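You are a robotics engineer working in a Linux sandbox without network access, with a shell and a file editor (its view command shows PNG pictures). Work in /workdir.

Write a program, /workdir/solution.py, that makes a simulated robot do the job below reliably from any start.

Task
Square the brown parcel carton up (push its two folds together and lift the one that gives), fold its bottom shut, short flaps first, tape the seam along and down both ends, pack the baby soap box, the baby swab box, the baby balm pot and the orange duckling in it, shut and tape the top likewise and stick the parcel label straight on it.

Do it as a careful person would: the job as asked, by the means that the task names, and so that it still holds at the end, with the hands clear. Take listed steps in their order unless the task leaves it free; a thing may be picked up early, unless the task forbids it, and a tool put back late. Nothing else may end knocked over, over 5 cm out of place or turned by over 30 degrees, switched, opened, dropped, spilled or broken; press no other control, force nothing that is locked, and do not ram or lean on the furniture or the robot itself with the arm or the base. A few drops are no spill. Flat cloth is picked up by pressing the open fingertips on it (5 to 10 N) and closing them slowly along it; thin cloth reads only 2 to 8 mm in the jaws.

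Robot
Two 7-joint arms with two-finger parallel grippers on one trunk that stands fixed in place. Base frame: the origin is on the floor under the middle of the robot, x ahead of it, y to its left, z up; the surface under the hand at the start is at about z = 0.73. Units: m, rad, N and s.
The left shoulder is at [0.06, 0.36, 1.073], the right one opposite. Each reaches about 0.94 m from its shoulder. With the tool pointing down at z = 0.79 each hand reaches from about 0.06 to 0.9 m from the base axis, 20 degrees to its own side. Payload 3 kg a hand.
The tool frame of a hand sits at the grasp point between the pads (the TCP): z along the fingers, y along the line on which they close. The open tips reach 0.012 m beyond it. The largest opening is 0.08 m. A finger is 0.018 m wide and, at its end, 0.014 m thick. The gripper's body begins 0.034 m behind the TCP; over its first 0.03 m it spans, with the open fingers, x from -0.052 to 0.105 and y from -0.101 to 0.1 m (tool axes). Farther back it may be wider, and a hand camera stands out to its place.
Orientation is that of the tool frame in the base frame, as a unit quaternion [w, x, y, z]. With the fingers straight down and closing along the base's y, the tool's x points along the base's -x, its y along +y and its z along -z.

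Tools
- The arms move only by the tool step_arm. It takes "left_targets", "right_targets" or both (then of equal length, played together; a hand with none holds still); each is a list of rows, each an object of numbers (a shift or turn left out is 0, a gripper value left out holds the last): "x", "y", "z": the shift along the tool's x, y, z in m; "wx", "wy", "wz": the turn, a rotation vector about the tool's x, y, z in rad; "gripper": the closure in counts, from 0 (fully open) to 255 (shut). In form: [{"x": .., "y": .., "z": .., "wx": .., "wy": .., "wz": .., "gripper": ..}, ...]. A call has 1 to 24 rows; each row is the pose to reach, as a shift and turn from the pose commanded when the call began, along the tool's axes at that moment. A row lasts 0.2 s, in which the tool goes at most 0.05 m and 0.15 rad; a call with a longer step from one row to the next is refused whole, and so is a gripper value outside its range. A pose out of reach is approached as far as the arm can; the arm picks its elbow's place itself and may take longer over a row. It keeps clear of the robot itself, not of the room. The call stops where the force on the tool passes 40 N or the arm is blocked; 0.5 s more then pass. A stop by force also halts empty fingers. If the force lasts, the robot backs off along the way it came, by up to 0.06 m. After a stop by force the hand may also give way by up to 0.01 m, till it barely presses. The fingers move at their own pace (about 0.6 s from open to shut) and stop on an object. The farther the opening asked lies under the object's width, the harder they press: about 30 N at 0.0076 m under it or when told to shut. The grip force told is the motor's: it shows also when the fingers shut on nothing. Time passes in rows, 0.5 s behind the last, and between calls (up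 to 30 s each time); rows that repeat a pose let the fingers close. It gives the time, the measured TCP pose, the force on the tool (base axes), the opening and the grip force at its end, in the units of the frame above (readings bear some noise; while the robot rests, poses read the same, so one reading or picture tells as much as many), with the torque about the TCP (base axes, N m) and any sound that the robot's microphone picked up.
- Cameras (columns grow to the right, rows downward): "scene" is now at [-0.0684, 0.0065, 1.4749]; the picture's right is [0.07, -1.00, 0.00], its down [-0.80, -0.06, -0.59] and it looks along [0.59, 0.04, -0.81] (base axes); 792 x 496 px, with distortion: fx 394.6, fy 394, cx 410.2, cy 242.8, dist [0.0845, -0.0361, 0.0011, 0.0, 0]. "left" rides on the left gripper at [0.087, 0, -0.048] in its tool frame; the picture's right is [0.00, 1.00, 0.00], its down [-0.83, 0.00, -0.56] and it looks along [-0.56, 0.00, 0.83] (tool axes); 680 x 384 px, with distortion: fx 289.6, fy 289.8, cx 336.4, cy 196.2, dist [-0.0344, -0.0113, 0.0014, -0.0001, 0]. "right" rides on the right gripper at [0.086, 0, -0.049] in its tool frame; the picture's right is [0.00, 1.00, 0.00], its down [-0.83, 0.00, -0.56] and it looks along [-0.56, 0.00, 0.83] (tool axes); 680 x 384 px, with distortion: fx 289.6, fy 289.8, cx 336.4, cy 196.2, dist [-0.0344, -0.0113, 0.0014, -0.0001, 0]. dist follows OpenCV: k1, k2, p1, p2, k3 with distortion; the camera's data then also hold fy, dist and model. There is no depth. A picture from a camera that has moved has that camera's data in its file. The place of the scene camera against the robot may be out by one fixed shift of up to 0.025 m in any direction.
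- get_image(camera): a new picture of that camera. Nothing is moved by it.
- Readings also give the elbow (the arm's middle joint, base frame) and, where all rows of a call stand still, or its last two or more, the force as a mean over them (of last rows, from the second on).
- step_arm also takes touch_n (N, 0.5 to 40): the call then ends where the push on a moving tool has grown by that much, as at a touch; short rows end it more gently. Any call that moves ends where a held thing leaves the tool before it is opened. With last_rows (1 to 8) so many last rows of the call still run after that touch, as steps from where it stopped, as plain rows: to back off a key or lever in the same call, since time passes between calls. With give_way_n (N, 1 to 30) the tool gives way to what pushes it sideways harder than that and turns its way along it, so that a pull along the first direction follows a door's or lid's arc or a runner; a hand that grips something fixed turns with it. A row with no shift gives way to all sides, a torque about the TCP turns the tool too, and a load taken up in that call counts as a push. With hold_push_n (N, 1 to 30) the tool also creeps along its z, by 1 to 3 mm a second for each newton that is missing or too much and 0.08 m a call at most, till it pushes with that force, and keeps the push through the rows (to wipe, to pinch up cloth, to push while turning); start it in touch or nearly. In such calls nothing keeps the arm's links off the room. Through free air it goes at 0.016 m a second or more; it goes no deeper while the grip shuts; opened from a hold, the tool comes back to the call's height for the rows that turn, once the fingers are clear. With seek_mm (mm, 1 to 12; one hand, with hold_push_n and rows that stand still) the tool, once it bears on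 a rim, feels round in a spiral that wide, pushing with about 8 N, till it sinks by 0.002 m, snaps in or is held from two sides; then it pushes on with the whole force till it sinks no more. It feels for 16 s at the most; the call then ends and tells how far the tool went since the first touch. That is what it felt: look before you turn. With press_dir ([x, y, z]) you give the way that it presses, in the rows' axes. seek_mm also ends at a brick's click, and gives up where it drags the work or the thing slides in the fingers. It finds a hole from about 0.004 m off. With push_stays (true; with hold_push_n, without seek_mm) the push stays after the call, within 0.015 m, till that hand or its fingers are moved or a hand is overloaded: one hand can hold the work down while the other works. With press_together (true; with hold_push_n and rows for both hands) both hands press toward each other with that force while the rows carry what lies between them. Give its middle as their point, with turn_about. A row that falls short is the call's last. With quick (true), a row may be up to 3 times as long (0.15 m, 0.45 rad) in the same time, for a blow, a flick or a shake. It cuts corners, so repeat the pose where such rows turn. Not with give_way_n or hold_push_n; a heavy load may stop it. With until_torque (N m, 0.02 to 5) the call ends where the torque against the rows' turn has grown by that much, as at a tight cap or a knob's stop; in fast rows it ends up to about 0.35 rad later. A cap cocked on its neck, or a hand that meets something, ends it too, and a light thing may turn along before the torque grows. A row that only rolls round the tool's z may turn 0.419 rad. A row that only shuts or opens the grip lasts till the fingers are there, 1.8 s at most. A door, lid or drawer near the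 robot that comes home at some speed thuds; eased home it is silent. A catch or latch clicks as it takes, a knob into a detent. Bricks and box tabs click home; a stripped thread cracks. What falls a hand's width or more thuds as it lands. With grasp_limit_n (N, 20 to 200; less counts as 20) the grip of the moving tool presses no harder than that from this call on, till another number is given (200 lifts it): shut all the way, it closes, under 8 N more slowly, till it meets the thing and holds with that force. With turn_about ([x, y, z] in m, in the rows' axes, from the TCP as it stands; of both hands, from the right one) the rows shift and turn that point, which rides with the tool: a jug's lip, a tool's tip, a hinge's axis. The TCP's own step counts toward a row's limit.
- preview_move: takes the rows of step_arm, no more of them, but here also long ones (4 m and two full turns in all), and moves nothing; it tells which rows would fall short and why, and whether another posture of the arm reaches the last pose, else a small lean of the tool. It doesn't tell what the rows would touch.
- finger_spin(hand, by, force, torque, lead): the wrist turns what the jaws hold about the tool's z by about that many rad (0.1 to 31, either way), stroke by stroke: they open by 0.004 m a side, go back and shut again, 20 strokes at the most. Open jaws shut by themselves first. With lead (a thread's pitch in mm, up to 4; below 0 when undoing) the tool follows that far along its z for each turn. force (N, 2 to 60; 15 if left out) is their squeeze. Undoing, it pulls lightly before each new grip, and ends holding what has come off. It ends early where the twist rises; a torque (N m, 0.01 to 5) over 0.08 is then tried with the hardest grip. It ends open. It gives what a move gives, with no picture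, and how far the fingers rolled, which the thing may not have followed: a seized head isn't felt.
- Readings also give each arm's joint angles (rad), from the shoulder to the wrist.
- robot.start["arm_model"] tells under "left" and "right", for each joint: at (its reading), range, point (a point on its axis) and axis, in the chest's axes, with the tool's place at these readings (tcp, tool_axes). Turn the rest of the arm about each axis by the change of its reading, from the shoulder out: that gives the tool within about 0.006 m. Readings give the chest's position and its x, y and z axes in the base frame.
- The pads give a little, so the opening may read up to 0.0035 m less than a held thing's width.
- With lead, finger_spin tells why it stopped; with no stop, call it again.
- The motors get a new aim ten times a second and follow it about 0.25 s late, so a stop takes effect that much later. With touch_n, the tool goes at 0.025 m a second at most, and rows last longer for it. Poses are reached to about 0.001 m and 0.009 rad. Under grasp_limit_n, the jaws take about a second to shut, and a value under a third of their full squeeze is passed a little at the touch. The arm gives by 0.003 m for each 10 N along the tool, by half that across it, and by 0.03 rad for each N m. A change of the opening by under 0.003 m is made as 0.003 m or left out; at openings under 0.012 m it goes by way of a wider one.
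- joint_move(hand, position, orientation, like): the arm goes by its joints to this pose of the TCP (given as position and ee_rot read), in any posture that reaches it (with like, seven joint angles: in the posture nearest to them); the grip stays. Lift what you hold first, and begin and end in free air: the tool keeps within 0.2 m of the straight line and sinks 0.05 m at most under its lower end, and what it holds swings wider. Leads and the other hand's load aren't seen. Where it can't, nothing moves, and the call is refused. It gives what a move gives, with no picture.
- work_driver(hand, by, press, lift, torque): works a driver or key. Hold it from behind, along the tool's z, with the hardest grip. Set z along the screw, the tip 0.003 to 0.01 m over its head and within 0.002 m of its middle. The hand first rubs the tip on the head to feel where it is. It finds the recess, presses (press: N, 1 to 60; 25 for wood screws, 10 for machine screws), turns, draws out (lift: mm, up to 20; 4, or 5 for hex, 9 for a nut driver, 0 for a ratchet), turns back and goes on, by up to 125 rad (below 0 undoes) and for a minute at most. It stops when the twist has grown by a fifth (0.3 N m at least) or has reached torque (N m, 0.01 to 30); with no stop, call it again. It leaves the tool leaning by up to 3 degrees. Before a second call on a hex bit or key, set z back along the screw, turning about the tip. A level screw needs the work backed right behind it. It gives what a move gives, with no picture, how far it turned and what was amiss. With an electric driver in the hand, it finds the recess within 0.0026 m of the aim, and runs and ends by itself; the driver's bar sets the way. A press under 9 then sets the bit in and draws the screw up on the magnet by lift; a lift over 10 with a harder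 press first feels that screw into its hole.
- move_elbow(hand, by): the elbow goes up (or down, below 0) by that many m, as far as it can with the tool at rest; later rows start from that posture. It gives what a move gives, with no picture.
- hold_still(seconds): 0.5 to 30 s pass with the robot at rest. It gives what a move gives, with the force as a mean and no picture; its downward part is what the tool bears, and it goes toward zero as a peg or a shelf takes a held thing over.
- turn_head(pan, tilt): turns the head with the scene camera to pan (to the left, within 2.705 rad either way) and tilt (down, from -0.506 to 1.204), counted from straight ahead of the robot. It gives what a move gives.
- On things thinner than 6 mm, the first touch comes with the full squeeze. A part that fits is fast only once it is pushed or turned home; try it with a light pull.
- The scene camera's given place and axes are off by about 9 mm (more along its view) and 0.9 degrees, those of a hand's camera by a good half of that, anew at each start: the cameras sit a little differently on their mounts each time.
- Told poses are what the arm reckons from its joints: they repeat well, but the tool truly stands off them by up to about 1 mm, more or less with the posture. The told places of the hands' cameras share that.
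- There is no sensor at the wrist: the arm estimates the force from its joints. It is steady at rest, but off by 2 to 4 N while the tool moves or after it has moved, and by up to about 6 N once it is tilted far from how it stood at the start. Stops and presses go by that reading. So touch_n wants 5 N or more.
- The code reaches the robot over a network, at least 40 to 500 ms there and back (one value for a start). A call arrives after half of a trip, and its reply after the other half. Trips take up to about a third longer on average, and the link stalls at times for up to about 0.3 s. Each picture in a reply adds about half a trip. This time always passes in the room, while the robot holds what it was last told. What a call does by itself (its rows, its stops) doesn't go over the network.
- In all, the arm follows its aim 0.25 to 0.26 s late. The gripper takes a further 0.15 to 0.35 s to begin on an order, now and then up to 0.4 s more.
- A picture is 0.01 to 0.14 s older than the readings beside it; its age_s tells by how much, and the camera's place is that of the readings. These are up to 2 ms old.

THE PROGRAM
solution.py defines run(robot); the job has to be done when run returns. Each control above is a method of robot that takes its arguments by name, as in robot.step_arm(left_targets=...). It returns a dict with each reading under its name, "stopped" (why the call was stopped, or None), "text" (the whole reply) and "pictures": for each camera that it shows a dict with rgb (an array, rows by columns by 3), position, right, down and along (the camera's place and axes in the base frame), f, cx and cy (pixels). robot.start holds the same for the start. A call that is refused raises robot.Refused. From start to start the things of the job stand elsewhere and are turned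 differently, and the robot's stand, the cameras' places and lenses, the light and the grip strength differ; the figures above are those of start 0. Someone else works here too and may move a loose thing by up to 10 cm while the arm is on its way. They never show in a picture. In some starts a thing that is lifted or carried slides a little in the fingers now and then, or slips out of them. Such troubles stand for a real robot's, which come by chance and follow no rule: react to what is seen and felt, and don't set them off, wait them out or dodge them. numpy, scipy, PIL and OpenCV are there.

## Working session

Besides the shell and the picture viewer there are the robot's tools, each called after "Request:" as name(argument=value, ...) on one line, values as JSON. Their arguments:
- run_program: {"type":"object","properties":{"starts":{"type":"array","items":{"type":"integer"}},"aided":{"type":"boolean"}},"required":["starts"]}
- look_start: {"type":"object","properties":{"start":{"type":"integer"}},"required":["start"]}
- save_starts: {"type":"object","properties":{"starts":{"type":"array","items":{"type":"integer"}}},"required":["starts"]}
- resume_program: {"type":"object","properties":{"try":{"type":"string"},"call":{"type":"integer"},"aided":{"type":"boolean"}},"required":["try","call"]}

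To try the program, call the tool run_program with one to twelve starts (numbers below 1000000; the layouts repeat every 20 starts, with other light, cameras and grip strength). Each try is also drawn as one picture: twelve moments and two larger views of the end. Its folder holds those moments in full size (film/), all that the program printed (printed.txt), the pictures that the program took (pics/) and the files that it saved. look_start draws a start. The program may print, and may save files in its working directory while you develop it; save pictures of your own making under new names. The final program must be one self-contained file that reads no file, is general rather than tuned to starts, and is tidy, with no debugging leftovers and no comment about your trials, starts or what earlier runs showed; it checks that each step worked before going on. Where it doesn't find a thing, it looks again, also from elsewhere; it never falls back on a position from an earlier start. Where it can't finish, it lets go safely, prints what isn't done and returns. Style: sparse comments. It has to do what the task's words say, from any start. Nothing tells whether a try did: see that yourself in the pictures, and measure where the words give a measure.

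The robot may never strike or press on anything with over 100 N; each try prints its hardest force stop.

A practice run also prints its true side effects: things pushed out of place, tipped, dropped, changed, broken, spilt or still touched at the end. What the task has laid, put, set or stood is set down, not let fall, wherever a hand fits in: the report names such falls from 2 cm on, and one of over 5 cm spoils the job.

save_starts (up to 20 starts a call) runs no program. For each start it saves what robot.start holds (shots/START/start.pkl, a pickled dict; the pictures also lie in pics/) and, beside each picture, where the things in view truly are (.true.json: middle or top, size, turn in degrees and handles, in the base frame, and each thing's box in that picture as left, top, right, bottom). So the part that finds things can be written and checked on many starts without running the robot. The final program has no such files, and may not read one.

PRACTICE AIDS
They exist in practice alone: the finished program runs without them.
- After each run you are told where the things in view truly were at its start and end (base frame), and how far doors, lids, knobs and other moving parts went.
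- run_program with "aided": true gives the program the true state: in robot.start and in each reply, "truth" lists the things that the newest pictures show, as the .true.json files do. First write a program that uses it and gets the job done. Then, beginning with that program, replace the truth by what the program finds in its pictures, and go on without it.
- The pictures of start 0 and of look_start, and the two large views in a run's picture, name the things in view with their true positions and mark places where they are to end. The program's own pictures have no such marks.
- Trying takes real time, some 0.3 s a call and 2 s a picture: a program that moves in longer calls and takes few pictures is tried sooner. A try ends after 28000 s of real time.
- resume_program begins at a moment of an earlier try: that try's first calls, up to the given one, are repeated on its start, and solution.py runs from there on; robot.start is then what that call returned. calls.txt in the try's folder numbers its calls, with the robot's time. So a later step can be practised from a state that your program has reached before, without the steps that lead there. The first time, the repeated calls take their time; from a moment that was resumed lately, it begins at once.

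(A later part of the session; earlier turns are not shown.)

Request:
run_program(starts=[100,102,103,105,106,107,112,114,117,119], aided=true)

```text
start 100: the program ran to its end; ended at 1542 s after 702 calls; force stops 0; side effects: none; picture: runs/095_start100/film.png
truly, at the start (base frame, m): brown parcel carton middle [0.424, -0.065, 0.732], turned -23.0 degrees; baby soap box middle [0.461, 0.292, 0.754], turned -127.0 degrees; brown parcel carton inside top [0.405, -0.111, 0.808], turned -23.0 degrees; baby swab box middle [0.33, 0.246, 0.759], turned -117.0 degrees; baby balm pot middle [0.385, 0.338, 0.758], turned 149.0 degrees; orange duckling middle [0.405, 0.201, 0.761], turned 79.0 degrees; parcel label middle [0.627, 0.282, 0.805], turned -103.0 degrees; label feeder middle [0.652, 0.277, 0.767], turned -103.0 degrees; brown parcel carton back wall middle [0.562, -0.124, 0.741], turned to 178.0 degrees (shut 90.0, open 0.0); brown parcel carton back bottom flap middle [0.525, -0.21, 0.741], turned to 0.0 degrees (shut 90.0, open 0.0); brown parcel carton back top flap middle [0.599, -0.038, 0.741], turned to 0.0 degrees (shut 90.0, open 0.0); brown parcel carton right top flap middle [0.625, -0.053, 0.734], turned to -0.0 degrees (shut 90.0, open 0.0); gift board middle [0.395, 0.267, 0.734], turned 149.0 degrees; brown parcel carton front bottom flap middle [0.387, -0.151, 0.732], turned to 0.0 degrees (shut 90.0, open 0.0); brown parcel carton left wall middle [0.396, -0.053, 0.738], turned to 2.0 degrees (shut 90.0, open 0.0); brown parcel carton left bottom flap middle [0.361, -0.136, 0.738], turned to 0.0 degrees (shut 90.0, open 0.0)
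truly, at the end (base frame, m): brown parcel carton middle [0.44, -0.23, 0.787], turned 165.0 degrees; parcel label middle [0.471, -0.128, 0.845], turned -106.0 degrees; blue tape gun middle [0.423, -0.376, 0.759], turned 1.0 degrees
truly, parts that move: brown parcel carton back wall turns from 90 (shut) to 0 (open) degrees: 178 at the start, 45 to 178 on the way, 90.3 at the end; brown parcel carton back bottom flap turns from 90 (shut) to 0 (open) degrees: 0 at the start, -24 to 90.3 on the way, 90 at the end; brown parcel carton back top flap turns from 90 (shut) to 0 (open) degrees: 0 at the start, -80.1 to 90.3 on the way, 90.2 at the end; brown parcel carton right top flap turns from 90 (shut) to 0 (open) degrees: -0 at the start, -80.2 to 112.6 on the way, 89.9 at the end; brown parcel carton front bottom flap turns from 90 (shut) to 0 (open) degrees: 0 at the start, -0.3 to 90.3 on the way, 90 at the end; brown parcel carton left wall turns from 90 (shut) to 0 (open) degrees: 2 at the start, 2 to 135 on the way, 89.7 at the end; brown parcel carton left bottom flap turns from 90 (shut) to 0 (open) degrees: 0 at the start, 0 to 112.9 on the way, 89.7 at the end; brown parcel carton left top flap turns from 90 (shut) to 0 (open) degrees: 0 at the start, -80.2 to 111.6 on the way, 89.9 at the end
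   pried 0.0 more 7.7
   pried 0.0 more 7.6
done 14 call 702 t=1542

start 102: the program ran to its end; ended at 2976 s after 1440 calls; force stops 0; side effects: none; picture: runs/095_start102/film.png
truly, at the start (base frame, m): brown parcel carton middle [0.546, -0.271, 0.732], turned 28.0 degrees; baby soap box middle [0.502, 0.198, 0.754], turned 25.0 degrees; brown parcel carton inside top [0.57, -0.315, 0.808], turned 28.0 degrees; baby swab box middle [0.639, 0.177, 0.759], turned 35.0 degrees; baby balm pot middle [0.547, 0.122, 0.758], turned -59.0 degrees; orange duckling middle [0.594, 0.253, 0.761], turned -129.0 degrees; parcel label middle [0.81, 0.045, 0.805], turned -84.0 degrees; gift board middle [0.571, 0.189, 0.734], turned -59.0 degrees; brown parcel carton left wall middle [0.52, -0.285, 0.738], turned to 2.0 degrees (shut 90.0, open 0.0); brown parcel carton left top flap middle [0.477, -0.206, 0.738], turned to 0.0 degrees (shut 90.0, open 0.0); brown parcel carton front top flap middle [0.502, -0.189, 0.732], turned to 0.0 degrees (shut 90.0, open 0.0); brown parcel carton left bottom flap middle [0.562, -0.365, 0.738], turned to 0.0 degrees (shut 90.0, open 0.0); brown parcel carton front bottom flap middle [0.591, -0.354, 0.732], turned to 0.0 degrees (shut 90.0, open 0.0); brown parcel carton back wall middle [0.678, -0.2, 0.741], turned to 178.0 degrees (shut 90.0, open 0.0); brown parcel carton back top flap middle [0.634, -0.118, 0.741], turned to 0.0 degrees (shut 90.0, open 0.0); brown parcel carton right top flap middle [0.662, -0.107, 0.734], turned to -0.0 degrees (shut 90.0, open 0.0)
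truly, at the end (base frame, m): brown parcel carton middle [0.507, -0.24, 0.787], turned -150.0 degrees; parcel label middle [0.81, 0.045, 0.805], turned -84.0 degrees; blue tape gun middle [0.569, -0.61, 0.759], turned 0.0 degrees; brown parcel carton back top flap middle [0.448, -0.141, 0.843], turned to 90.0 degrees (shut 90.0, open 0.0); brown parcel carton back wall middle [0.429, -0.108, 0.787], turned to 90.5 degrees (shut 90.0, open 0.0); brown parcel carton right top flap middle [0.408, -0.208, 0.839], turned to 89.7 degrees (shut 90.0, open 0.0); brown parcel carton front top flap middle [0.488, -0.207, 0.843], turned to 89.9 degrees (shut 90.0, open 0.0); brown parcel carton right wall middle [0.375, -0.228, 0.787], turned to 89.5 degrees (shut 90.0, open 0.0); brown parcel carton front bottom flap middle [0.488, -0.207, 0.732], turned to 90.0 degrees (shut 90.0, open 0.0); gift board middle [0.571, 0.189, 0.734], turned -59.0 degrees
truly, parts that move: brown parcel carton left wall turns from 90 (shut) to 0 (open) degrees: 2 at the start, 2 to 135 on the way, 89.5 at the end; brown parcel carton left top flap turns from 90 (shut) to 0 (open) degrees: 0 at the start, -80.7 to 111.8 on the way, 89.7 at the end; brown parcel carton front top flap turns from 90 (shut) to 0 (open) degrees: 0 at the start, -79.2 to 90.3 on the way, 89.9 at the end; brown parcel carton left bottom flap turns from 90 (shut) to 0 (open) degrees: 0 at the start, 0 to 113 on the way, 89.7 at the end; brown parcel carton front bottom flap turns from 90 (shut) to 0 (open) degrees: 0 at the start, -1.2 to 90.3 on the way, 90 at the end; brown parcel carton back wall turns from 90 (shut) to 0 (open) degrees: 178 at the start, 45 to 178 on the way, 90.5 at the end; brown parcel carton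 back top flap turns from 90 (shut) to 0 (open) degrees: 0 at the start, -80 to 90.3 on the way, 90 at the end; brown parcel carton right top flap turns from 90 (shut) to 0 (open) degrees: -0 at the start, -80.8 to 113.5 on the way, 89.7 at the end
   pried 0.0 more 8.0
   pried 0.0 more 8.0
   pried 0.0 more 8.0
   pried 0.0 more 8.0
   pried 0.0 more 8.0
   pried 0.0 more 8.0
   pried 0.0 more 8.0
   pried 0.0 more 8.0
   pried 0.0 more 8.0
   pried 0.0 more 8.0
   pried 0.0 more 8.0
   pried 0.0 more 8.0
   pried 0.0 more 8.0
   pried 0.0 more 8.0
   pried 0.0 more 8.0
   pried 0.0 more 8.0
Not done: tape the top call 1440

start 103: the program ran to its end; ended at 1595 s after 739 calls; force stops 0; side effects: none; picture: runs/095_start103/film.png
truly, at the start (base frame, m): brown parcel carton middle [0.449, -0.151, 0.732], turned 6.0 degrees; baby soap box middle [0.328, 0.264, 0.754], turned 49.0 degrees; brown parcel carton inside top [0.454, -0.201, 0.808], turned 6.0 degrees; baby swab box middle [0.462, 0.3, 0.759], turned 59.0 degrees; baby balm pot middle [0.4, 0.213, 0.758], turned -35.0 degrees; orange duckling middle [0.39, 0.351, 0.761], turned -105.0 degrees; parcel label middle [0.613, 0.196, 0.805], turned -104.0 degrees; label feeder middle [0.639, 0.19, 0.767], turned -104.0 degrees; brown parcel carton back bottom flap middle [0.608, -0.23, 0.741], turned to 0.0 degrees (shut 90.0, open 0.0); brown parcel carton back wall middle [0.599, -0.137, 0.741], turned to 178.0 degrees (shut 90.0, open 0.0); parcel leaflet middle [0.829, -0.249, 0.863], turned -98.0 degrees; gift board middle [0.395, 0.284, 0.734], turned -35.0 degrees; brown parcel carton front bottom flap middle [0.459, -0.245, 0.732], turned to 0.0 degrees (shut 90.0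, open 0.0); brown parcel carton back top flap middle [0.589, -0.043, 0.741], turned to 0.0 degrees (shut 90.0, open 0.0); brown parcel carton left bottom flap middle [0.428, -0.244, 0.738], turned to 0.0 degrees (shut 90.0, open 0.0); brown parcel carton right top flap middle [0.62, -0.044, 0.734], turned to -0.0 degrees (shut 90.0, open 0.0)
truly, at the end (base frame, m): brown parcel carton middle [0.44, -0.229, 0.787], turned 165.0 degrees; parcel label middle [0.473, -0.127, 0.845], turned -105.0 degrees; blue tape gun middle [0.418, -0.457, 0.759], turned -6.0 degrees; gift board middle [0.395, 0.284, 0.734], turned -35.0 degrees
truly, parts that move: brown parcel carton back bottom flap turns from 90 (shut) to 0 (open) degrees: 0 at the start, -23.5 to 90.3 on the way, 90 at the end; brown parcel carton back wall turns from 90 (shut) to 0 (open) degrees: 178 at the start, 45 to 178 on the way, 90.4 at the end; brown parcel carton front bottom flap turns from 90 (shut) to 0 (open) degrees: 0 at the start, -0.5 to 90.3 on the way, 90 at the end; brown parcel carton back top flap turns from 90 (shut) to 0 (open) degrees: 0 at the start, -79.8 to 90.3 on the way, 90.2 at the end; brown parcel carton left bottom flap turns from 90 (shut) to 0 (open) degrees: 0 at the start, 0 to 113.9 on the way, 89.7 at the end; brown parcel carton right top flap turns from 90 (shut) to 0 (open) degrees: -0 at the start, -80.1 to 111.5 on the way, 89.9 at the end; brown parcel carton left wall turns from 90 (shut) to 0 (open) degrees: 2 at the start, 2 to 135 on the way, 89.6 at the end; brown parcel carton left top flap turns from 90 (shut) to 0 (open) degrees: 0 at the start, -80.8 to 113.3 on the way, 89.9 at the end
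   pried 0.0 more 7.9
   pried 0.0 more 7.7
done 14 call 739 t=1594

start 105: the program ran to its end; ended at 1457 s after 719 calls; force stops 0; side effects: none; picture: runs/095_start105/film.png
truly, at the start (base frame, m): brown parcel carton middle [0.363, -0.131, 0.732], turned 0.0 degrees; baby soap box middle [0.385, 0.268, 0.754], turned -38.0 degrees; brown parcel carton inside top [0.363, -0.18, 0.808], turned 0.0 degrees; baby swab box middle [0.43, 0.137, 0.759], turned -28.0 degrees; baby balm pot middle [0.339, 0.194, 0.758], turned -122.0 degrees; orange duckling middle [0.476, 0.212, 0.761], turned 168.0 degrees; parcel label middle [0.613, 0.176, 0.805], turned -76.0 degrees; label feeder middle [0.638, 0.182, 0.767], turned -76.0 degrees; brown parcel carton back bottom flap middle [0.513, -0.225, 0.741], turned to 0.0 degrees (shut 90.0, open 0.0); brown parcel carton back wall middle [0.513, -0.131, 0.741], turned to 178.0 degrees (shut 90.0, open 0.0); parcel leaflet middle [0.872, -0.145, 0.863], turned -83.0 degrees; gift board middle [0.409, 0.203, 0.734], turned -122.0 degrees; brown parcel carton right top flap middle [0.543, -0.041, 0.734], turned to -0.0 degrees (shut 90.0, open 0.0); blue tape gun middle [0.435, -0.472, 0.759], turned -11.0 degrees; brown parcel carton back top flap middle [0.513, -0.037, 0.741], turned to 0.0 degrees (shut 90.0, open 0.0); brown parcel carton front bottom flap middle [0.363, -0.225, 0.732], turned to 0.0 degrees (shut 90.0, open 0.0)
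truly, at the end (base frame, m): brown parcel carton middle [0.44, -0.23, 0.787], turned 165.0 degrees; parcel label middle [0.474, -0.131, 0.845], turned -106.0 degrees; blue tape gun middle [0.439, -0.474, 0.759], turned -10.0 degrees
truly, parts that move: brown parcel carton back bottom flap turns from 90 (shut) to 0 (open) degrees: 0 at the start, -25.4 to 90.3 on the way, 90 at the end; brown parcel carton back wall turns from 90 (shut) to 0 (open) degrees: 178 at the start, 45 to 178 on the way, 90.5 at the end; brown parcel carton right top flap turns from 90 (shut) to 0 (open) degrees: -0 at the start, -79.6 to 112.7 on the way, 89.9 at the end; brown parcel carton back top flap turns from 90 (shut) to 0 (open) degrees: 0 at the start, -79.5 to 90.3 on the way, 90.2 at the end; brown parcel carton front bottom flap turns from 90 (shut) to 0 (open) degrees: 0 at the start, 0 to 90.3 on the way, 90 at the end; brown parcel carton left bottom flap turns from 90 (shut) to 0 (open) degrees: 0 at the start, 0 to 112.8 on the way, 89.7 at the end; brown parcel carton left wall turns from 90 (shut) to 0 (open) degrees: 2 at the start, 2 to 135 on the way, 89.5 at the end; brown parcel carton front top flap turns from 90 (shut) to 0 (open) degrees: 0 at the start, -79.1 to 90.3 on the way, 90.1 at the end
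   pried 0.0 more 7.0
   pried 0.0 more 7.3
done 14 call 719 t=1457

start 106: the program ran to its end; ended at 665 s after 387 calls; force stops 0; side effects: none; picture: runs/095_start106/film.png
truly, at the start (base frame, m): brown parcel carton middle [0.532, -0.016, 0.732], turned -10.0 degrees; baby soap box middle [0.502, 0.373, 0.754], turned -58.0 degrees; brown parcel carton inside top [0.523, -0.065, 0.808], turned -10.0 degrees; baby swab box middle [0.499, 0.235, 0.759], turned -48.0 degrees; baby balm pot middle [0.433, 0.319, 0.758], turned -142.0 degrees; orange duckling middle [0.568, 0.289, 0.761], turned 148.0 degrees; parcel label middle [0.717, 0.199, 0.805], turned -74.0 degrees; brown parcel carton left bottom flap middle [0.486, -0.099, 0.738], turned to 0.0 degrees (shut 90.0, open 0.0); brown parcel carton left wall middle [0.502, -0.01, 0.738], turned to 2.0 degrees (shut 90.0, open 0.0); brown parcel carton front bottom flap middle [0.515, -0.108, 0.732], turned to 0.0 degrees (shut 90.0, open 0.0); brown parcel carton left top flap middle [0.518, 0.078, 0.738], turned to 0.0 degrees (shut 90.0, open 0.0); brown parcel carton front top flap middle [0.549, 0.076, 0.732], turned to 0.0 degrees (shut 90.0, open 0.0); gift board middle [0.503, 0.303, 0.734], turned -142.0 degrees; brown parcel carton back bottom flap middle [0.662, -0.135, 0.741], turned to 0.0 degrees (shut 90.0, open 0.0); brown parcel carton back wall middle [0.679, -0.043, 0.741], turned to 178.0 degrees (shut 90.0, open 0.0); label feeder middle [0.742, 0.207, 0.767], turned -74.0 degrees
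truly, at the end (base frame, m): brown parcel carton middle [0.437, -0.098, 0.861], turned -150.0 degrees; baby soap box middle [0.502, 0.373, 0.754], turned -58.0 degrees; brown parcel carton inside top [0.476, -0.165, 0.911], turned -150.0 degrees; baby swab box middle [0.499, 0.235, 0.759], turned -48.0 degrees; baby balm pot middle [0.433, 0.319, 0.758], turned -142.0 degrees; orange duckling middle [0.568, 0.289, 0.761], turned 148.0 degrees; parcel label middle [0.717, 0.199, 0.805], turned -74.0 degrees; gift board middle [0.503, 0.303, 0.734], turned -142.0 degrees
truly, parts that move: brown parcel carton left bottom flap turns from 90 (shut) to 0 (open) degrees: 0 at the start, 0 to 112.9 on the way, 87.7 at the end; brown parcel carton left wall turns from 90 (shut) to 0 (open) degrees: 2 at the start, 2 to 135 on the way, 89.1 at the end; brown parcel carton front bottom flap turns from 90 (shut) to 0 (open) degrees: 0 at the start, -0.8 to 90.3 on the way, 52.5 at the end; brown parcel carton left top flap turns from 90 (shut) to 0 (open) degrees: 0 at the start, -1.6 to 0.4 on the way, -0.4 at the end; brown parcel carton front top flap turns from 90 (shut) to 0 (open) degrees: 0 at the start, -0.3 to 2.3 on the way, 0.9 at the end; brown parcel carton back bottom flap turns from 90 (shut) to 0 (open) degrees: 0 at the start, -24.6 to 90.3 on the way, 46 at the end; brown parcel carton back wall turns from 90 (shut) to 0 (open) degrees: 178 at the start, 45 to 178 on the way, 90.9 at the end; brown parcel carton right bottom flap turns from 90 (shut) to 0 (open) degrees: -0 at the start, -0.1 to 114.8 on the way, 87.3 at the end
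  ! 43 lay_gun:926>put_gun:941 ['heard: thud']
While trying to lay the tape gun aside: stopped in row 8 (right hand): the held thing left the tool; the commanded pose is now the measured one
    at 43 step:1613 <lambda>:850 lay_gun:926 put_gun:941 move:179
  ! 252 seal:1263>tape:1293 ['heard: thud']
While trying to tape the bottom: stopped in row 5 (right hand): the held thing left the tool; the commanded pose is now the measured one
    at 252 step:1613 seal:1263 tape:1293 roll:1288 move:179
While trying to tape the bottom: the tape gun is not to be found
    at 280 step:1613 seal:1262 take_gun:929 find2:1581 find:750
While trying to tape the bottom: the tape gun is not to be found
    at 306 step:1613 seal:1262 take_gun:929 find2:1581 find:750
While trying to tape the bottom: the tape gun is not to be found
    at 332 step:1613 seal:1262 take_gun:929 find2:1581 find:750
While trying to tape the bottom: the tape gun is not to be found
    at 358 step:1613 seal:1262 take_gun:929 find2:1581 find:750
While trying to tape the bottom: the tape gun is not to be found
    at 384 step:1613 seal:1262 take_gun:929 find2:1581 find:750
Not done: tape the bottom call 387

start 107: the program ran to its end; ended at 1553 s after 770 calls; force stops 0; side effects: none; picture: runs/095_start107/film.png
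truly, at the start (base frame, m): brown parcel carton middle [0.432, -0.179, 0.732], turned 21.0 degrees; baby soap box middle [0.371, 0.173, 0.754], turned 33.0 degrees; brown parcel carton inside top [0.45, -0.225, 0.808], turned 21.0 degrees; baby swab box middle [0.509, 0.172, 0.759], turned 43.0 degrees; baby balm pot middle [0.426, 0.105, 0.758], turned -51.0 degrees; orange duckling middle [0.454, 0.24, 0.761], turned -121.0 degrees; parcel label middle [0.726, 0.147, 0.805], turned -113.0 degrees; brown parcel carton left bottom flap middle [0.436, -0.274, 0.738], turned to 0.0 degrees (shut 90.0, open 0.0); brown parcel carton front bottom flap middle [0.466, -0.267, 0.732], turned to 0.0 degrees (shut 90.0, open 0.0); brown parcel carton left wall middle [0.404, -0.19, 0.738], turned to 2.0 degrees (shut 90.0, open 0.0); blue tape gun middle [0.497, -0.474, 0.759], turned 18.0 degrees; brown parcel carton back bottom flap middle [0.606, -0.213, 0.741], turned to 0.0 degrees (shut 90.0, open 0.0); gift board middle [0.441, 0.174, 0.734], turned -51.0 degrees; label feeder middle [0.75, 0.136, 0.767], turned -113.0 degrees; brown parcel carton back wall middle [0.572, -0.125, 0.741], turned to 178.0 degrees (shut 90.0, open 0.0); brown parcel carton left top flap middle [0.372, -0.106, 0.738], turned to 0.0 degrees (shut 90.0, open 0.0)
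truly, at the end (base frame, m): brown parcel carton middle [0.448, -0.232, 0.787], turned 165.0 degrees; parcel label middle [0.475, -0.13, 0.845], turned -106.0 degrees; blue tape gun middle [0.496, -0.472, 0.759], turned 18.0 degrees
truly, parts that move: brown parcel carton left bottom flap turns from 90 (shut) to 0 (open) degrees: 0 at the start, 0 to 113.7 on the way, 89.7 at the end; brown parcel carton front bottom flap turns from 90 (shut) to 0 (open) degrees: 0 at the start, -0.2 to 90.3 on the way, 90 at the end; brown parcel carton left wall turns from 90 (shut) to 0 (open) degrees: 2 at the start, 2 to 135 on the way, 89.5 at the end; brown parcel carton back bottom flap turns from 90 (shut) to 0 (open) degrees: 0 at the start, -24 to 90.3 on the way, 90 at the end; brown parcel carton back wall turns from 90 (shut) to 0 (open) degrees: 178 at the start, 45 to 178 on the way, 90.5 at the end; brown parcel carton left top flap turns from 90 (shut) to 0 (open) degrees: 0 at the start, -80.3 to 111.8 on the way, 89.9 at the end; brown parcel carton back top flap turns from 90 (shut) to 0 (open) degrees: 0 at the start, -81.2 to 90.3 on the way, 90.2 at the end; brown parcel carton front top flap turns from 90 (shut) to 0 (open) degrees: 0 at the start, -79.3 to 90.3 on the way, 90.1 at the end
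While trying to lay the tape gun aside: the tape gun has been moved
    at 39 step:1613 <lambda>:850 lay_gun:925 take_gun:932 confirm2:1587 confirm:760
While trying to square the carton up: the carton has been moved
    at 123 step:1613 square:958 square_up:1030 confirm2:1587 confirm:760
While trying to tape the bottom: the tape gun has been moved
    at 231 step:1613 seal:1262 take_gun:932 confirm2:1587 confirm:760
   pried 0.0 more 7.6
While trying to open the top: the carton has been moved
    at 374 step:1613 open_up:1144 lead:1184 confirm2:1587 confirm:760
While trying to tape the top: the tape gun has been moved
    at 608 step:1613 seal:1262 take_gun:932 confirm2:1587 confirm:760
   pried 0.0 more 8.0
done 14 call 770 t=1553

start 112: the program ran to its end; ended at 1445 s after 718 calls; force stops 0; side effects: none; picture: runs/095_start112/film.png
truly, at the start (base frame, m): brown parcel carton middle [0.473, -0.128, 0.732], turned 40.0 degrees; baby soap box middle [0.451, 0.334, 0.754], turned -73.0 degrees; brown parcel carton inside top [0.505, -0.166, 0.808], turned 40.0 degrees; baby swab box middle [0.411, 0.202, 0.759], turned -63.0 degrees; baby balm pot middle [0.37, 0.301, 0.758], turned -157.0 degrees; orange duckling middle [0.492, 0.236, 0.761], turned 133.0 degrees; parcel label middle [0.708, 0.15, 0.805], turned -100.0 degrees; brown parcel carton back bottom flap middle [0.648, -0.103, 0.741], turned to 0.0 degrees (shut 90.0, open 0.0); brown parcel carton front bottom flap middle [0.533, -0.2, 0.732], turned to 0.0 degrees (shut 90.0, open 0.0); brown parcel carton left bottom flap middle [0.508, -0.216, 0.738], turned to 0.0 degrees (shut 90.0, open 0.0); brown parcel carton back wall middle [0.587, -0.031, 0.741],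 turned to 178.0 degrees (shut 90.0, open 0.0); gift board middle [0.432, 0.267, 0.734], turned -157.0 degrees; brown parcel carton left wall middle [0.45, -0.148, 0.738], turned to 2.0 degrees (shut 90.0, open 0.0); parcel leaflet middle [0.901, -0.167, 0.863], turned -91.0 degrees; brown parcel carton back top flap middle [0.527, 0.04, 0.741], turned to 0.0 degrees (shut 90.0, open 0.0); brown parcel carton front top flap middle [0.412, -0.057, 0.732], turned to 0.0 degrees (shut 90.0, open 0.0)
truly, at the end (base frame, m): brown parcel carton middle [0.45, -0.232, 0.787], turned 165.0 degrees; parcel label middle [0.475, -0.129, 0.845], turned -106.0 degrees; blue tape gun middle [0.471, -0.47, 0.759], turned 17.0 degrees
truly, parts that move: brown parcel carton back bottom flap turns from 90 (shut) to 0 (open) degrees: 0 at the start, -24 to 90.3 on the way, 90 at the end; brown parcel carton front bottom flap turns from 90 (shut) to 0 (open) degrees: 0 at the start, 0 to 90.3 on the way, 90 at the end; brown parcel carton left bottom flap turns from 90 (shut) to 0 (open) degrees: 0 at the start, 0 to 111.8 on the way, 89.7 at the end; brown parcel carton back wall turns from 90 (shut) to 0 (open) degrees: 178 at the start, 45 to 178 on the way, 90.5 at the end; brown parcel carton left wall turns from 90 (shut) to 0 (open) degrees: 2 at the start, 2 to 135 on the way, 89.5 at the end; brown parcel carton back top flap turns from 90 (shut) to 0 (open) degrees: 0 at the start, -79.7 to 90.3 on the way, 90.2 at the end; brown parcel carton front top flap turns from 90 (shut) to 0 (open) degrees: 0 at the start, -79.2 to 90.3 on the way, 90.1 at the end; brown parcel carton left top flap turns from 90 (shut) to 0 (open) degrees: 0 at the start, -80.1 to 109.7 on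 the way, 89.9 at the end
   pried 0.0 more 6.9
While trying to pack the baby swab box: the baby swab box has been moved
    at 399 step:1613 <lambda>:855 pack:1356 take:1398
   pried 0.0 more 8.0
done 14 call 718 t=1445

start 114: the program ran to its end; ended at 1113 s after 567 calls; force stops 4, the hardest at 47 N; side effects: none; picture: runs/095_start114/film.png
truly, at the start (base frame, m): brown parcel carton middle [0.563, -0.013, 0.732], turned 9.0 degrees; baby soap box middle [0.516, 0.205, 0.754], turned 130.0 degrees; brown parcel carton inside top [0.571, -0.062, 0.808], turned 9.0 degrees; baby swab box middle [0.5, 0.343, 0.759], turned 140.0 degrees; baby balm pot middle [0.577, 0.269, 0.758], turned 46.0 degrees; orange duckling middle [0.439, 0.28, 0.761], turned -24.0 degrees; parcel label middle [0.734, 0.281, 0.805], turned -68.0 degrees; gift board middle [0.506, 0.275, 0.734], turned 46.0 degrees; brown parcel carton back bottom flap middle [0.726, -0.081, 0.741], turned to 0.0 degrees (shut 90.0, open 0.0); brown parcel carton front bottom flap middle [0.578, -0.106, 0.732], turned to 0.0 degrees (shut 90.0, open 0.0); brown parcel carton left bottom flap middle [0.548, -0.107, 0.738], turned to 0.0 degrees (shut 90.0, open 0.0); brown parcel carton back wall middle [0.711, 0.011, 0.741], turned to 178.0 degrees (shut 90.0, open 0.0); brown parcel carton left wall middle [0.533, -0.018, 0.738], turned to 2.0 degrees (shut 90.0, open 0.0); brown parcel carton left top flap middle [0.518, 0.07, 0.738], turned to 0.0 degrees (shut 90.0, open 0.0); parcel leaflet middle [0.937, -0.151, 0.863], turned -96.0 degrees; brown parcel carton front top flap middle [0.547, 0.079, 0.732], turned to 0.0 degrees (shut 90.0, open 0.0)
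truly, at the end (base frame, m): brown parcel carton middle [0.465, -0.188, 0.787], turned -65.0 degrees; baby soap box middle [0.381, -0.224, 0.75], turned -158.0 degrees; brown parcel carton inside top [0.395, -0.22, 0.738], turned -65.0 degrees; baby swab box middle [0.442, -0.199, 0.758], turned -65.0 degrees; baby balm pot middle [0.396, -0.218, 0.786], turned 59.0 degrees; orange duckling middle [0.634, -0.283, 0.744], turned -174.0 degrees; parcel label middle [0.734, 0.281, 0.805], turned -68.0 degrees; brown parcel carton right top flap middle [0.451, -0.341, 0.867], turned to -42.9 degrees (shut 90.0, open 0.0); blue tape gun middle [0.516, -0.61, 0.759], turned -1.0 degrees; brown parcel carton right wall middle [0.44, -0.318, 0.787], turned to 89.7 degrees (shut 90.0, open 0.0)
truly, parts that move: brown parcel carton back bottom flap turns from 90 (shut) to 0 (open) degrees: 0 at the start, -22.7 to 90.3 on the way, 90 at the end; brown parcel carton front bottom flap turns from 90 (shut) to 0 (open) degrees: 0 at the start, -0.6 to 90.3 on the way, 90 at the end; brown parcel carton left bottom flap turns from 90 (shut) to 0 (open) degrees: 0 at the start, 0 to 113.6 on the way, 89.7 at the end; brown parcel carton back wall turns from 90 (shut) to 0 (open) degrees: 178 at the start, 45 to 178 on the way, 90.3 at the end; brown parcel carton left wall turns from 90 (shut) to 0 (open) degrees: 2 at the start, 2 to 135 on the way, 89.7 at the end; brown parcel carton left top flap turns from 90 (shut) to 0 (open) degrees: 0 at the start, -80.3 to 0 on the way, -43.2 at the end; brown parcel carton front top flap turns from 90 (shut) to 0 (open) degrees: 0 at the start, -149 to 2.3 on the way, -83.2 at the end; brown parcel carton back top flap turns from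 90 (shut) to 0 (open) degrees: 0 at the start, -80.3 to 2 on the way, -42.2 at the end
   pried 0.0 more 8.0
  ! 447 pack:1362 ['heard: thud']
While trying to pack the orange duckling: stopped in row 12 (left hand): the held thing left the tool; the commanded pose is now the measured one
    at 447 step:1613 <lambda>:855 pack:1362 carry:200 move:179
While trying to pack the orange duckling: stopped in row 6 (left hand): the force on the tool passed its limit at 45 N (the readings are from after the stop); the commanded pose is now the measured one
    at 478 step:1613 <lambda>:855 pack:1354 make_room:1387 take:1393 travel:215 move:179
While trying to pack the orange duckling: stopped in row 6 (left hand): the force on the tool passed its limit at 47 N (the readings are from after the stop); the commanded pose is now the measured one
    at 497 step:1613 <lambda>:855 pack:1354 make_room:1387 take:1393 travel:215 move:179
While trying to pack the orange duckling: stopped in row 6 (left hand): the force on the tool passed its limit at 40 N (the readings are from after the stop); the commanded pose is now the measured one
    at 516 step:1613 <lambda>:855 pack:1354 make_room:1387 take:1393 travel:215 move:179
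While trying to pack the orange duckling: stopped in row 6 (left hand): the force on the tool passed its limit at 40 N (the readings are from after the stop); the commanded pose is now the measured one
    at 535 step:1613 <lambda>:855 pack:1356 take:1393 travel:215 move:179
While trying to pack the orange duckling: the carton has been moved
    at 562 step:1613 <lambda>:855 pack:1363 confirm2:1587 confirm:760
  ! 565 let_go:869>set_down:1409 ['heard: thud']
Not done: pack the orange duckling call 567

start 117: the program ran to its end; ended at 1671 s after 699 calls; force stops 0; side effects: none; picture: runs/095_start117/film.png
truly, at the start (base frame, m): brown parcel carton middle [0.496, -0.028, 0.732], turned -39.0 degrees; baby soap box middle [0.393, 0.289, 0.754], turned -1.0 degrees; brown parcel carton inside top [0.465, -0.067, 0.808], turned -39.0 degrees; baby swab box middle [0.506, 0.209, 0.759], turned 9.0 degrees; baby balm pot middle [0.4, 0.201, 0.758], turned -85.0 degrees; orange duckling middle [0.499, 0.297, 0.761], turned -155.0 degrees; parcel label middle [0.715, 0.323, 0.805], turned -54.0 degrees; brown parcel carton back wall middle [0.613, -0.122, 0.741], turned to 178.0 degrees (shut 90.0, open 0.0); brown parcel carton back bottom flap middle [0.554, -0.195, 0.741], turned to 0.0 degrees (shut 90.0, open 0.0); brown parcel carton back top flap middle [0.672, -0.048, 0.741], turned to 0.0 degrees (shut 90.0, open 0.0); blue tape gun middle [0.578, -0.358, 0.759], turned 3.0 degrees; gift board middle [0.451, 0.25, 0.734], turned -85.0 degrees; brown parcel carton front bottom flap middle [0.437, -0.101, 0.732], turned to 0.0 degrees (shut 90.0, open 0.0); brown parcel carton left wall middle [0.473, -0.009, 0.738], turned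 to 2.0 degrees (shut 90.0, open 0.0); parcel leaflet middle [0.903, -0.002, 0.863], turned -99.0 degrees; brown parcel carton front top flap middle [0.555, 0.045, 0.732], turned to 0.0 degrees (shut 90.0, open 0.0)
truly, at the end (base frame, m): brown parcel carton middle [0.442, -0.219, 0.787], turned 165.0 degrees; parcel label middle [0.472, -0.119, 0.845], turned -106.0 degrees
truly, parts that move: brown parcel carton back wall turns from 90 (shut) to 0 (open) degrees: 178 at the start, 45 to 178 on the way, 90.9 at the end; brown parcel carton back bottom flap turns from 90 (shut) to 0 (open) degrees: 0 at the start, -24.6 to 90.3 on the way, 90 at the end; brown parcel carton back top flap turns from 90 (shut) to 0 (open) degrees: 0 at the start, -80.1 to 90.3 on the way, 90.2 at the end; brown parcel carton front bottom flap turns from 90 (shut) to 0 (open) degrees: 0 at the start, -1.1 to 90.3 on the way, 90 at the end; brown parcel carton left wall turns from 90 (shut) to 0 (open) degrees: 2 at the start, 2 to 135 on the way, 89.1 at the end; brown parcel carton front top flap turns from 90 (shut) to 0 (open) degrees: 0 at the start, -79.1 to 90.3 on the way, 90.1 at the end; brown parcel carton left top flap turns from 90 (shut) to 0 (open) degrees: 0 at the start, -80.3 to 110.6 on the way, 89.9 at the end; brown parcel carton left bottom flap turns from 90 (shut) to 0 (open) degrees: 0 at the start, 0 to 111.3 on the way, 89.7 at the end
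   pried 0.0 more 6.3
   pried 0.0 more 8.0
done 14 call 699 t=1671

start 119: the program ran to its end; ended at 1350 s after 677 calls; force stops 0; side effects: none; picture: runs/095_start119/film.png
truly, at the start (base frame, m): brown parcel carton middle [0.496, -0.112, 0.732], turned 0.0 degrees; baby soap box middle [0.394, 0.339, 0.754], turned 5.0 degrees; brown parcel carton inside top [0.496, -0.161, 0.808], turned 0.0 degrees; baby swab box middle [0.516, 0.273, 0.759], turned 15.0 degrees; baby balm pot middle [0.411, 0.252, 0.758], turned -79.0 degrees; orange duckling middle [0.499, 0.359, 0.761], turned -149.0 degrees; parcel label middle [0.673, 0.148, 0.805], turned -67.0 degrees; brown parcel carton back bottom flap middle [0.646, -0.205, 0.741], turned to 0.0 degrees (shut 90.0, open 0.0); brown parcel carton front bottom flap middle [0.496, -0.206, 0.732], turned to 0.0 degrees (shut 90.0, open 0.0); brown parcel carton left bottom flap middle [0.466, -0.202, 0.738], turned to 0.0 degrees (shut 90.0, open 0.0); gift board middle [0.456, 0.307, 0.734], turned -79.0 degrees; brown parcel carton back wall middle [0.645, -0.112, 0.741], turned to 178.0 degrees (shut 90.0, open 0.0); blue tape gun middle [0.467, -0.401, 0.759], turned -7.0 degrees; brown parcel carton left wall middle [0.465, -0.112, 0.738], turned to 2.0 degrees (shut 90.0, open 0.0); label feeder middle [0.696, 0.158, 0.767], turned -67.0 degrees; brown parcel carton back top flap middle [0.645, -0.018, 0.741], turned to 0.0 degrees (shut 90.0, open 0.0)
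truly, at the end (base frame, m): brown parcel carton middle [0.443, -0.23, 0.787], turned 165.0 degrees; parcel label middle [0.473, -0.126, 0.845], turned -106.0 degrees; blue tape gun middle [0.469, -0.399, 0.759], turned -6.0 degrees; gift board middle [0.456, 0.307, 0.734], turned -79.0 degrees
truly, parts that move: brown parcel carton back bottom flap turns from 90 (shut) to 0 (open) degrees: 0 at the start, -14.7 to 90.3 on the way, 90 at the end; brown parcel carton front bottom flap turns from 90 (shut) to 0 (open) degrees: 0 at the start, -0.7 to 90.3 on the way, 90 at the end; brown parcel carton left bottom flap turns from 90 (shut) to 0 (open) degrees: 0 at the start, 0 to 112.6 on the way, 89.7 at the end; brown parcel carton back wall turns from 90 (shut) to 0 (open) degrees: 178 at the start, 45 to 178 on the way, 90.9 at the end; brown parcel carton left wall turns from 90 (shut) to 0 (open) degrees: 2 at the start, 2 to 135 on the way, 89.1 at the end; brown parcel carton back top flap turns from 90 (shut) to 0 (open) degrees: 0 at the start, -80.1 to 90.3 on the way, 90.2 at the end; brown parcel carton left top flap turns from 90 (shut) to 0 (open) degrees: 0 at the start, -80.2 to 113.1 on the way, 89.9 at the end; brown parcel carton front top flap turns from 90 (shut) to 0 (open) degrees: 0 at the start, -79.5 to 90.3 on the way, 90.1 at the end
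   pried 0.0 more 8.0
   pried 0.0 more 8.0
done 14 call 677 t=1350
```

```bash
cd /workdir && ls && wc -l src/*.py && cat mk.sh && ls runs | tail -30
```

```text
__pycache__
dev
mk.sh
old
pics
runs
shots
solution.py
src
src_079
src_087
src_090
src_095
st19
start0
  247 src/a_core.py
  113 src/aid.py
  513 src/b_see.py
  710 src/c_job.py
   25 src/d_run.py
  127 src/shadow.py
 1735 total
#!/bin/bash
# mk.sh FIRST LAST MAXSET [STATE.pkl]     or: mk.sh final
cd /workdir
if [ "$1" = final ]; then cat src/a_core.py src/b_see.py src/c_job.py src/d_run.py > solution.py
else
  ST=None; BASE=0
  if [ -n "$4" ]; then ST="'$(base64 -w0 $4)'"; BASE=$(basename $4 .pkl | cut -d_ -f3); echo "resume at call $BASE"; fi
  { cat src/a_core.py src/b_see.py src/c_job.py src/d_run.py src/shadow.py; echo "FIRST, LAST, MAXSET, BASE = $1, $2, $3, $BASE"; echo "STATE = $ST"; echo "HOOK = '$(echo "$HOOK" | base64 -w0)'"; } > solution.py
fi
python3 -m py_compile solution.py
087_start64
087_start66
087_start67
087_start68
087_start70
087_start71
088_start45
089_start45
090_start81
090_start88
090_start89
090_start93
090_start94
090_start95
090_start96
090_start98
091_start81
092_start81
093_start81
094_start81
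095_start100
095_start102
095_start103
095_start105
095_start106
095_start107
095_start112
095_start114
095_start117
095_start119
```

```bash
cd /workdir && cat src/a_core.py
```

```text
"""Set up a flat carton, tape it, pack four gifts, tape it shut and label it."""
import itertools
from contextlib import contextmanager, suppress

import cv2
import numpy as np
from scipy import ndimage
from scipy.optimize import least_squares
from scipy.spatial.transform import Rotation

X, Y, Z = np.eye(3)
SIDE = {'left': 1, 'right': -1}
OPEN, SHUT = 0, 255
TABLE = 0.73
TIP = 0.012                     # fingertips beyond the TCP
CLEAR = 1.08                    # TCP height at which a hand passes over everything
BOARD = 0.008                   # thickness of the gift board
FOUND = 0.5                     # share of an outline that has to agree with the pictures
PATIENCE = 6                    # setbacks after which a stage is given up
CAMERAS = ('left', 'right', 'scene')
SURVEY = {                      # x, y, yaw and tilt of the hand
    'right': ((0.45, -0.55, 0, 24), (0.45, -0.2, 0, 0), (0.52, 0.02, 40, 0), (0.55, 0.04, 90, 15), (0.6, 0, 170, 25),
              (0.55, 0, -55, 20)),
    'left': ((0.45, 0.25, 0, 18), (0.45, 0.1, 0, 0), (0.5, 0.2, -45, -5), (0.55, 0.15, -90, 15), (0.62, 0.15, -170, 25),
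             (0.56, 0.1, 60, 20))}


class Setback(Exception):
    """A step did not go as planned."""


class Slip(Setback):
    """What was held has left the fingers."""


class NoWay(Setback):
    """The arm found no way by its joints."""


def vec(*a):
    return np.array(a, float)


def unit(v):
    return v / np.linalg.norm(v)


def sin(deg):
    return np.sin(np.radians(deg))


def cos(deg):
    return np.cos(np.radians(deg))


def bearing(v):
    return np.degrees(np.arctan2(v[1], v[0]))


def wrap(deg, about=0.0, period=360.0):
    return about + (deg - about + period / 2) % period - period / 2


def rot(axis, deg):
    return Rotation.from_rotvec(unit(axis) * np.radians(deg)).as_matrix()


def frame(z, x):
    z = unit(z)
    x = unit(x - z * (x @ z))
    return np.column_stack([x, np.cross(z, x), z])


def down(yaw, tilt=0.0):
    """Fingers down, the camera on the side opposite to yaw; tilt raises the camera."""
    return rot(Z, yaw) @ np.diag([-1.0, 1, -1]) @ rot(Y, tilt)


def by_tips(point, R):
    return point - TIP * R[:, 2], R


def shifted(pose, by):
    return pose[0] + by, pose[1]


def at_height(pose, z):
    return vec(pose[0][0], pose[0][1], z), pose[1]


def counts(opening):
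    return int(np.clip(255 * (1 - opening / 0.08), OPEN, SHUT))


def yaw_and_lean(R):
    axis = np.cross(-Z, R[:, 2])
    lean = axis * np.arccos(np.clip(-R[2, 2], -1, 1)) / max(np.linalg.norm(axis), 1e-9)
    return bearing(-(Rotation.from_rotvec(-lean).as_matrix() @ R)[:, 0]), lean


def azimuth(hand, p):
    return bearing(p - vec(0.06, 0.36 * SIDE[hand], 0))


def wrist_roll(hand, pose):
    """About what the wrist's last joint reads at pose, in degrees."""
    return wrap(SIDE[hand] * (yaw_and_lean(pose[1])[0] - azimuth(hand, pose[0])), -45)


def posture(hand, pose):
    """With the elbow up: the way out from the shoulder, the wrist's distance from it, and the wrist's bend in rad."""
    z = pose[1][:, 2]
    flange = pose[0] - 0.21 * z - vec(0.06, 0.36 * SIDE[hand], 1.073)
    out = unit(flange * (1, 1, 0))
    pitch = np.arctan2(z @ out, -z[2])
    far, high = flange @ out - 0.088 * np.cos(pitch), flange[2] - 0.088 * np.sin(pitch)
    reach = np.hypot(far, high)
    forearm = np.arccos(min(1, (0.0475 + reach ** 2) / (0.786 * reach))) + 0.21 - np.arctan2(high, far)
    return out, reach, np.pi / 2 - pitch - forearm


def within_reach(hand, pose, nearest=0.0):
    out, reach, _ = posture(hand, pose)
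    return shifted(pose, 1.1 * (np.clip(reach, nearest, 0.7) - reach) * out)


class Arms:
    """Moves in the base frame. A pose is (position, rotation matrix)."""

    def __init__(self, robot):
        self.robot = robot
        self.now = robot.start
        self.aim = {h: self.pose(h) for h in SIDE}

    def pose(self, hand):
        w, x, y, z = self.now[hand + '_ee_rot']
        return vec(*self.now[hand + '_position']), Rotation.from_quat([x, y, z, w]).as_matrix()

    def force(self, hand):
        return vec(*self.now[hand + '_wrist_force'])

    def opening(self, hand):
        return self.now[hand + '_opening']

    def wait(self, seconds=0.5):
        self.now = self.robot.hold_still(seconds=seconds)

    def grip(self, hand, value, limit=200):
        self.now = self.robot.step_arm(**{hand + '_targets': [{'gripper': value}] * 2}, grasp_limit_n=limit)
        return self.opening(hand)

    def move(self, ways, speed=0.2, spin=35, grip=None, **options):
        """Take each hand through its poses (m/s, deg/s). True if a touch ended the move."""
        ways = {h: w if isinstance(w, list) else [w] for h, w in ways.items()}
        rows = {h: [] for h in ways}
        last = dict(self.aim)
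        for poses in zip(*ways.values()):
            steps = {h: (p - last[h][0], Rotation.from_matrix(last[h][1].T @ R).as_rotvec())
                     for h, (p, R) in zip(ways, poses)}
            seconds = max(max(np.linalg.norm(d) / speed, np.linalg.norm(r) / np.radians(spin))
                          for d, r in steps.values())
            n = max(1, int(np.ceil(seconds / 0.2 - 1e-6)))
            for h, (d, r) in steps.items():
                p, R = last[h]
                rows[h] += [(p + d * i / n, R @ Rotation.from_rotvec(r * i / n).as_matrix()) for i in range(1, n + 1)]
                last[h] = rows[h][-1]
        for first in range(0, len(next(iter(rows.values()))), 24):
            part = {h: r[first:first + 24] for h, r in rows.items()}
            targets = {h + '_targets': [self.row(h, pose, grip) for pose in r] for h, r in part.items()}
            self.now = self.robot.step_arm(**targets, **options)
            short = 'out of reach' in self.now['text']
            for h in ways:
                self.aim[h] = self.pose(h) if short or self.now['stopped'] else part[h][-1]
            if short:
                raise Setback(next(line for line in self.now['text'].split('\n') if 'out of reach' in line))
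            if self.now['stopped']:
                if 'touch_n' in options and 'as was asked' in self.now['stopped']:
                    return True
                raise (Slip if 'left the tool' in self.now['stopped'] else Setback)(self.now['stopped'])
        return False

    def row(self, hand, pose, grip):
        p, R = self.aim[hand]
        step = np.r_[R.T @ (pose[0] - p), Rotation.from_matrix(R.T @ pose[1]).as_rotvec()]
        row = dict(zip(('x', 'y', 'z', 'wx', 'wy', 'wz'), map(float, step)))
        value = grip.get(hand) if isinstance(grip, dict) else grip
        return row if value is None else dict(row, gripper=value)

    def rise(self, hands, height, **options):
        low = {h: within_reach(h, at_height(self.aim[h], height)) for h in hands if self.aim[h][0][2] < height - 0.002}
        if low:
            self.move(low, **options)

    def carry(self, hand, pose, height, **options):
        """Up to height, across without winding the wrist past its stops, and down onto pose."""
        self.rise([hand], height, **options)
        (p0, R0), (p1, R1) = self.aim[hand], at_height(pose, max(height, pose[0][2]))
        (y0, lean0), (y1, lean1) = yaw_and_lean(R0), yaw_and_lean(R1)
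        y0, y1 = (azimuth(hand, p) + SIDE[hand] * wrist_roll(hand, (p, R)) for p, R in ((p0, R0), (p1, R1)))
        self.move({hand: [(p0 + (p1 - p0) * f, Rotation.from_rotvec(lean0 + (lean1 - lean0) * f).as_matrix()
                           @ down(y0 + (y1 - y0) * f)) for f in np.linspace(0, 1, 7)[1:]] + [pose]}, **options)

    def travel(self, goals, height=CLEAR, grip=None, **options):
        """Empty hands: up to height, across by the joints, and down onto the goals."""
        self.rise(goals, height)
        for hand in sorted(goals, key=lambda h: SIDE[h] * self.aim[h][0][1] - 0.17 * (h == 'right')):
            goal = goals[hand]
            above = within_reach(hand, at_height(goal, max(height, goal[0][2])))
            try:
                self.fly(hand, above)
            except NoWay:
                self.carry(hand, above, height)
                self.fly(hand, above)
        if grip is not None or any(np.linalg.norm(goal[0] - self.aim[h][0]) > 0.001 for h, goal in goals.items()):
            self.move(goals, grip=grip, **options)

    def fly(self, hand, pose, like=None):
        """Go by the joints, through free air, into the posture nearest to like (elbow up if left out)."""
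        turn = -SIDE[hand] * np.radians(azimuth(hand, pose[0]))
        like = like or (turn, 0, 0, 2.2, 0, 1.0, np.radians(wrist_roll(hand, pose)))
        x, y, z, w = map(float, Rotation.from_matrix(pose[1]).as_quat())
        try:
            self.now = self.robot.joint_move(hand=hand, position=[float(c) for c in pose[0]],
                                             orientation=[w, x, y, z], like=[float(q) for q in like])
        except self.robot.Refused as refusal:
            raise NoWay(str(refusal))
        self.aim[hand] = self.pose(hand) if self.now['stopped'] else pose
        if self.now['stopped']:
            raise Setback(self.now['stopped'])

    @contextmanager
    def clamping(self, lowest=np.inf):
        """The hands hold something between them. After a setback they set it down and move apart."""
        try:
            yield
        except Setback:
            left, right = (self.aim[h][0] for h in SIDE)
            if left[2] > lowest:
                self.move({h: shifted(self.aim[h], (lowest - left[2]) * Z) for h in SIDE}, speed=0.025, touch_n=8)
            apart = 0.035 * unit((left - right) * (1, 1, 0))
            self.move({h: shifted(self.aim[h], s * apart) for h, s in SIDE.items()}, speed=0.03)
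            raise

    def rest(self, *hands):
        """Lift the hands away to the sides."""
        goals = {h: (vec(0.42, 0.5 if h == 'left' else -0.62, 1.12), down(0)) for h in hands or SIDE}
        self.travel({h: g for h, g in goals.items() if np.linalg.norm(g[0] - self.aim[h][0]) > 0.01})
```

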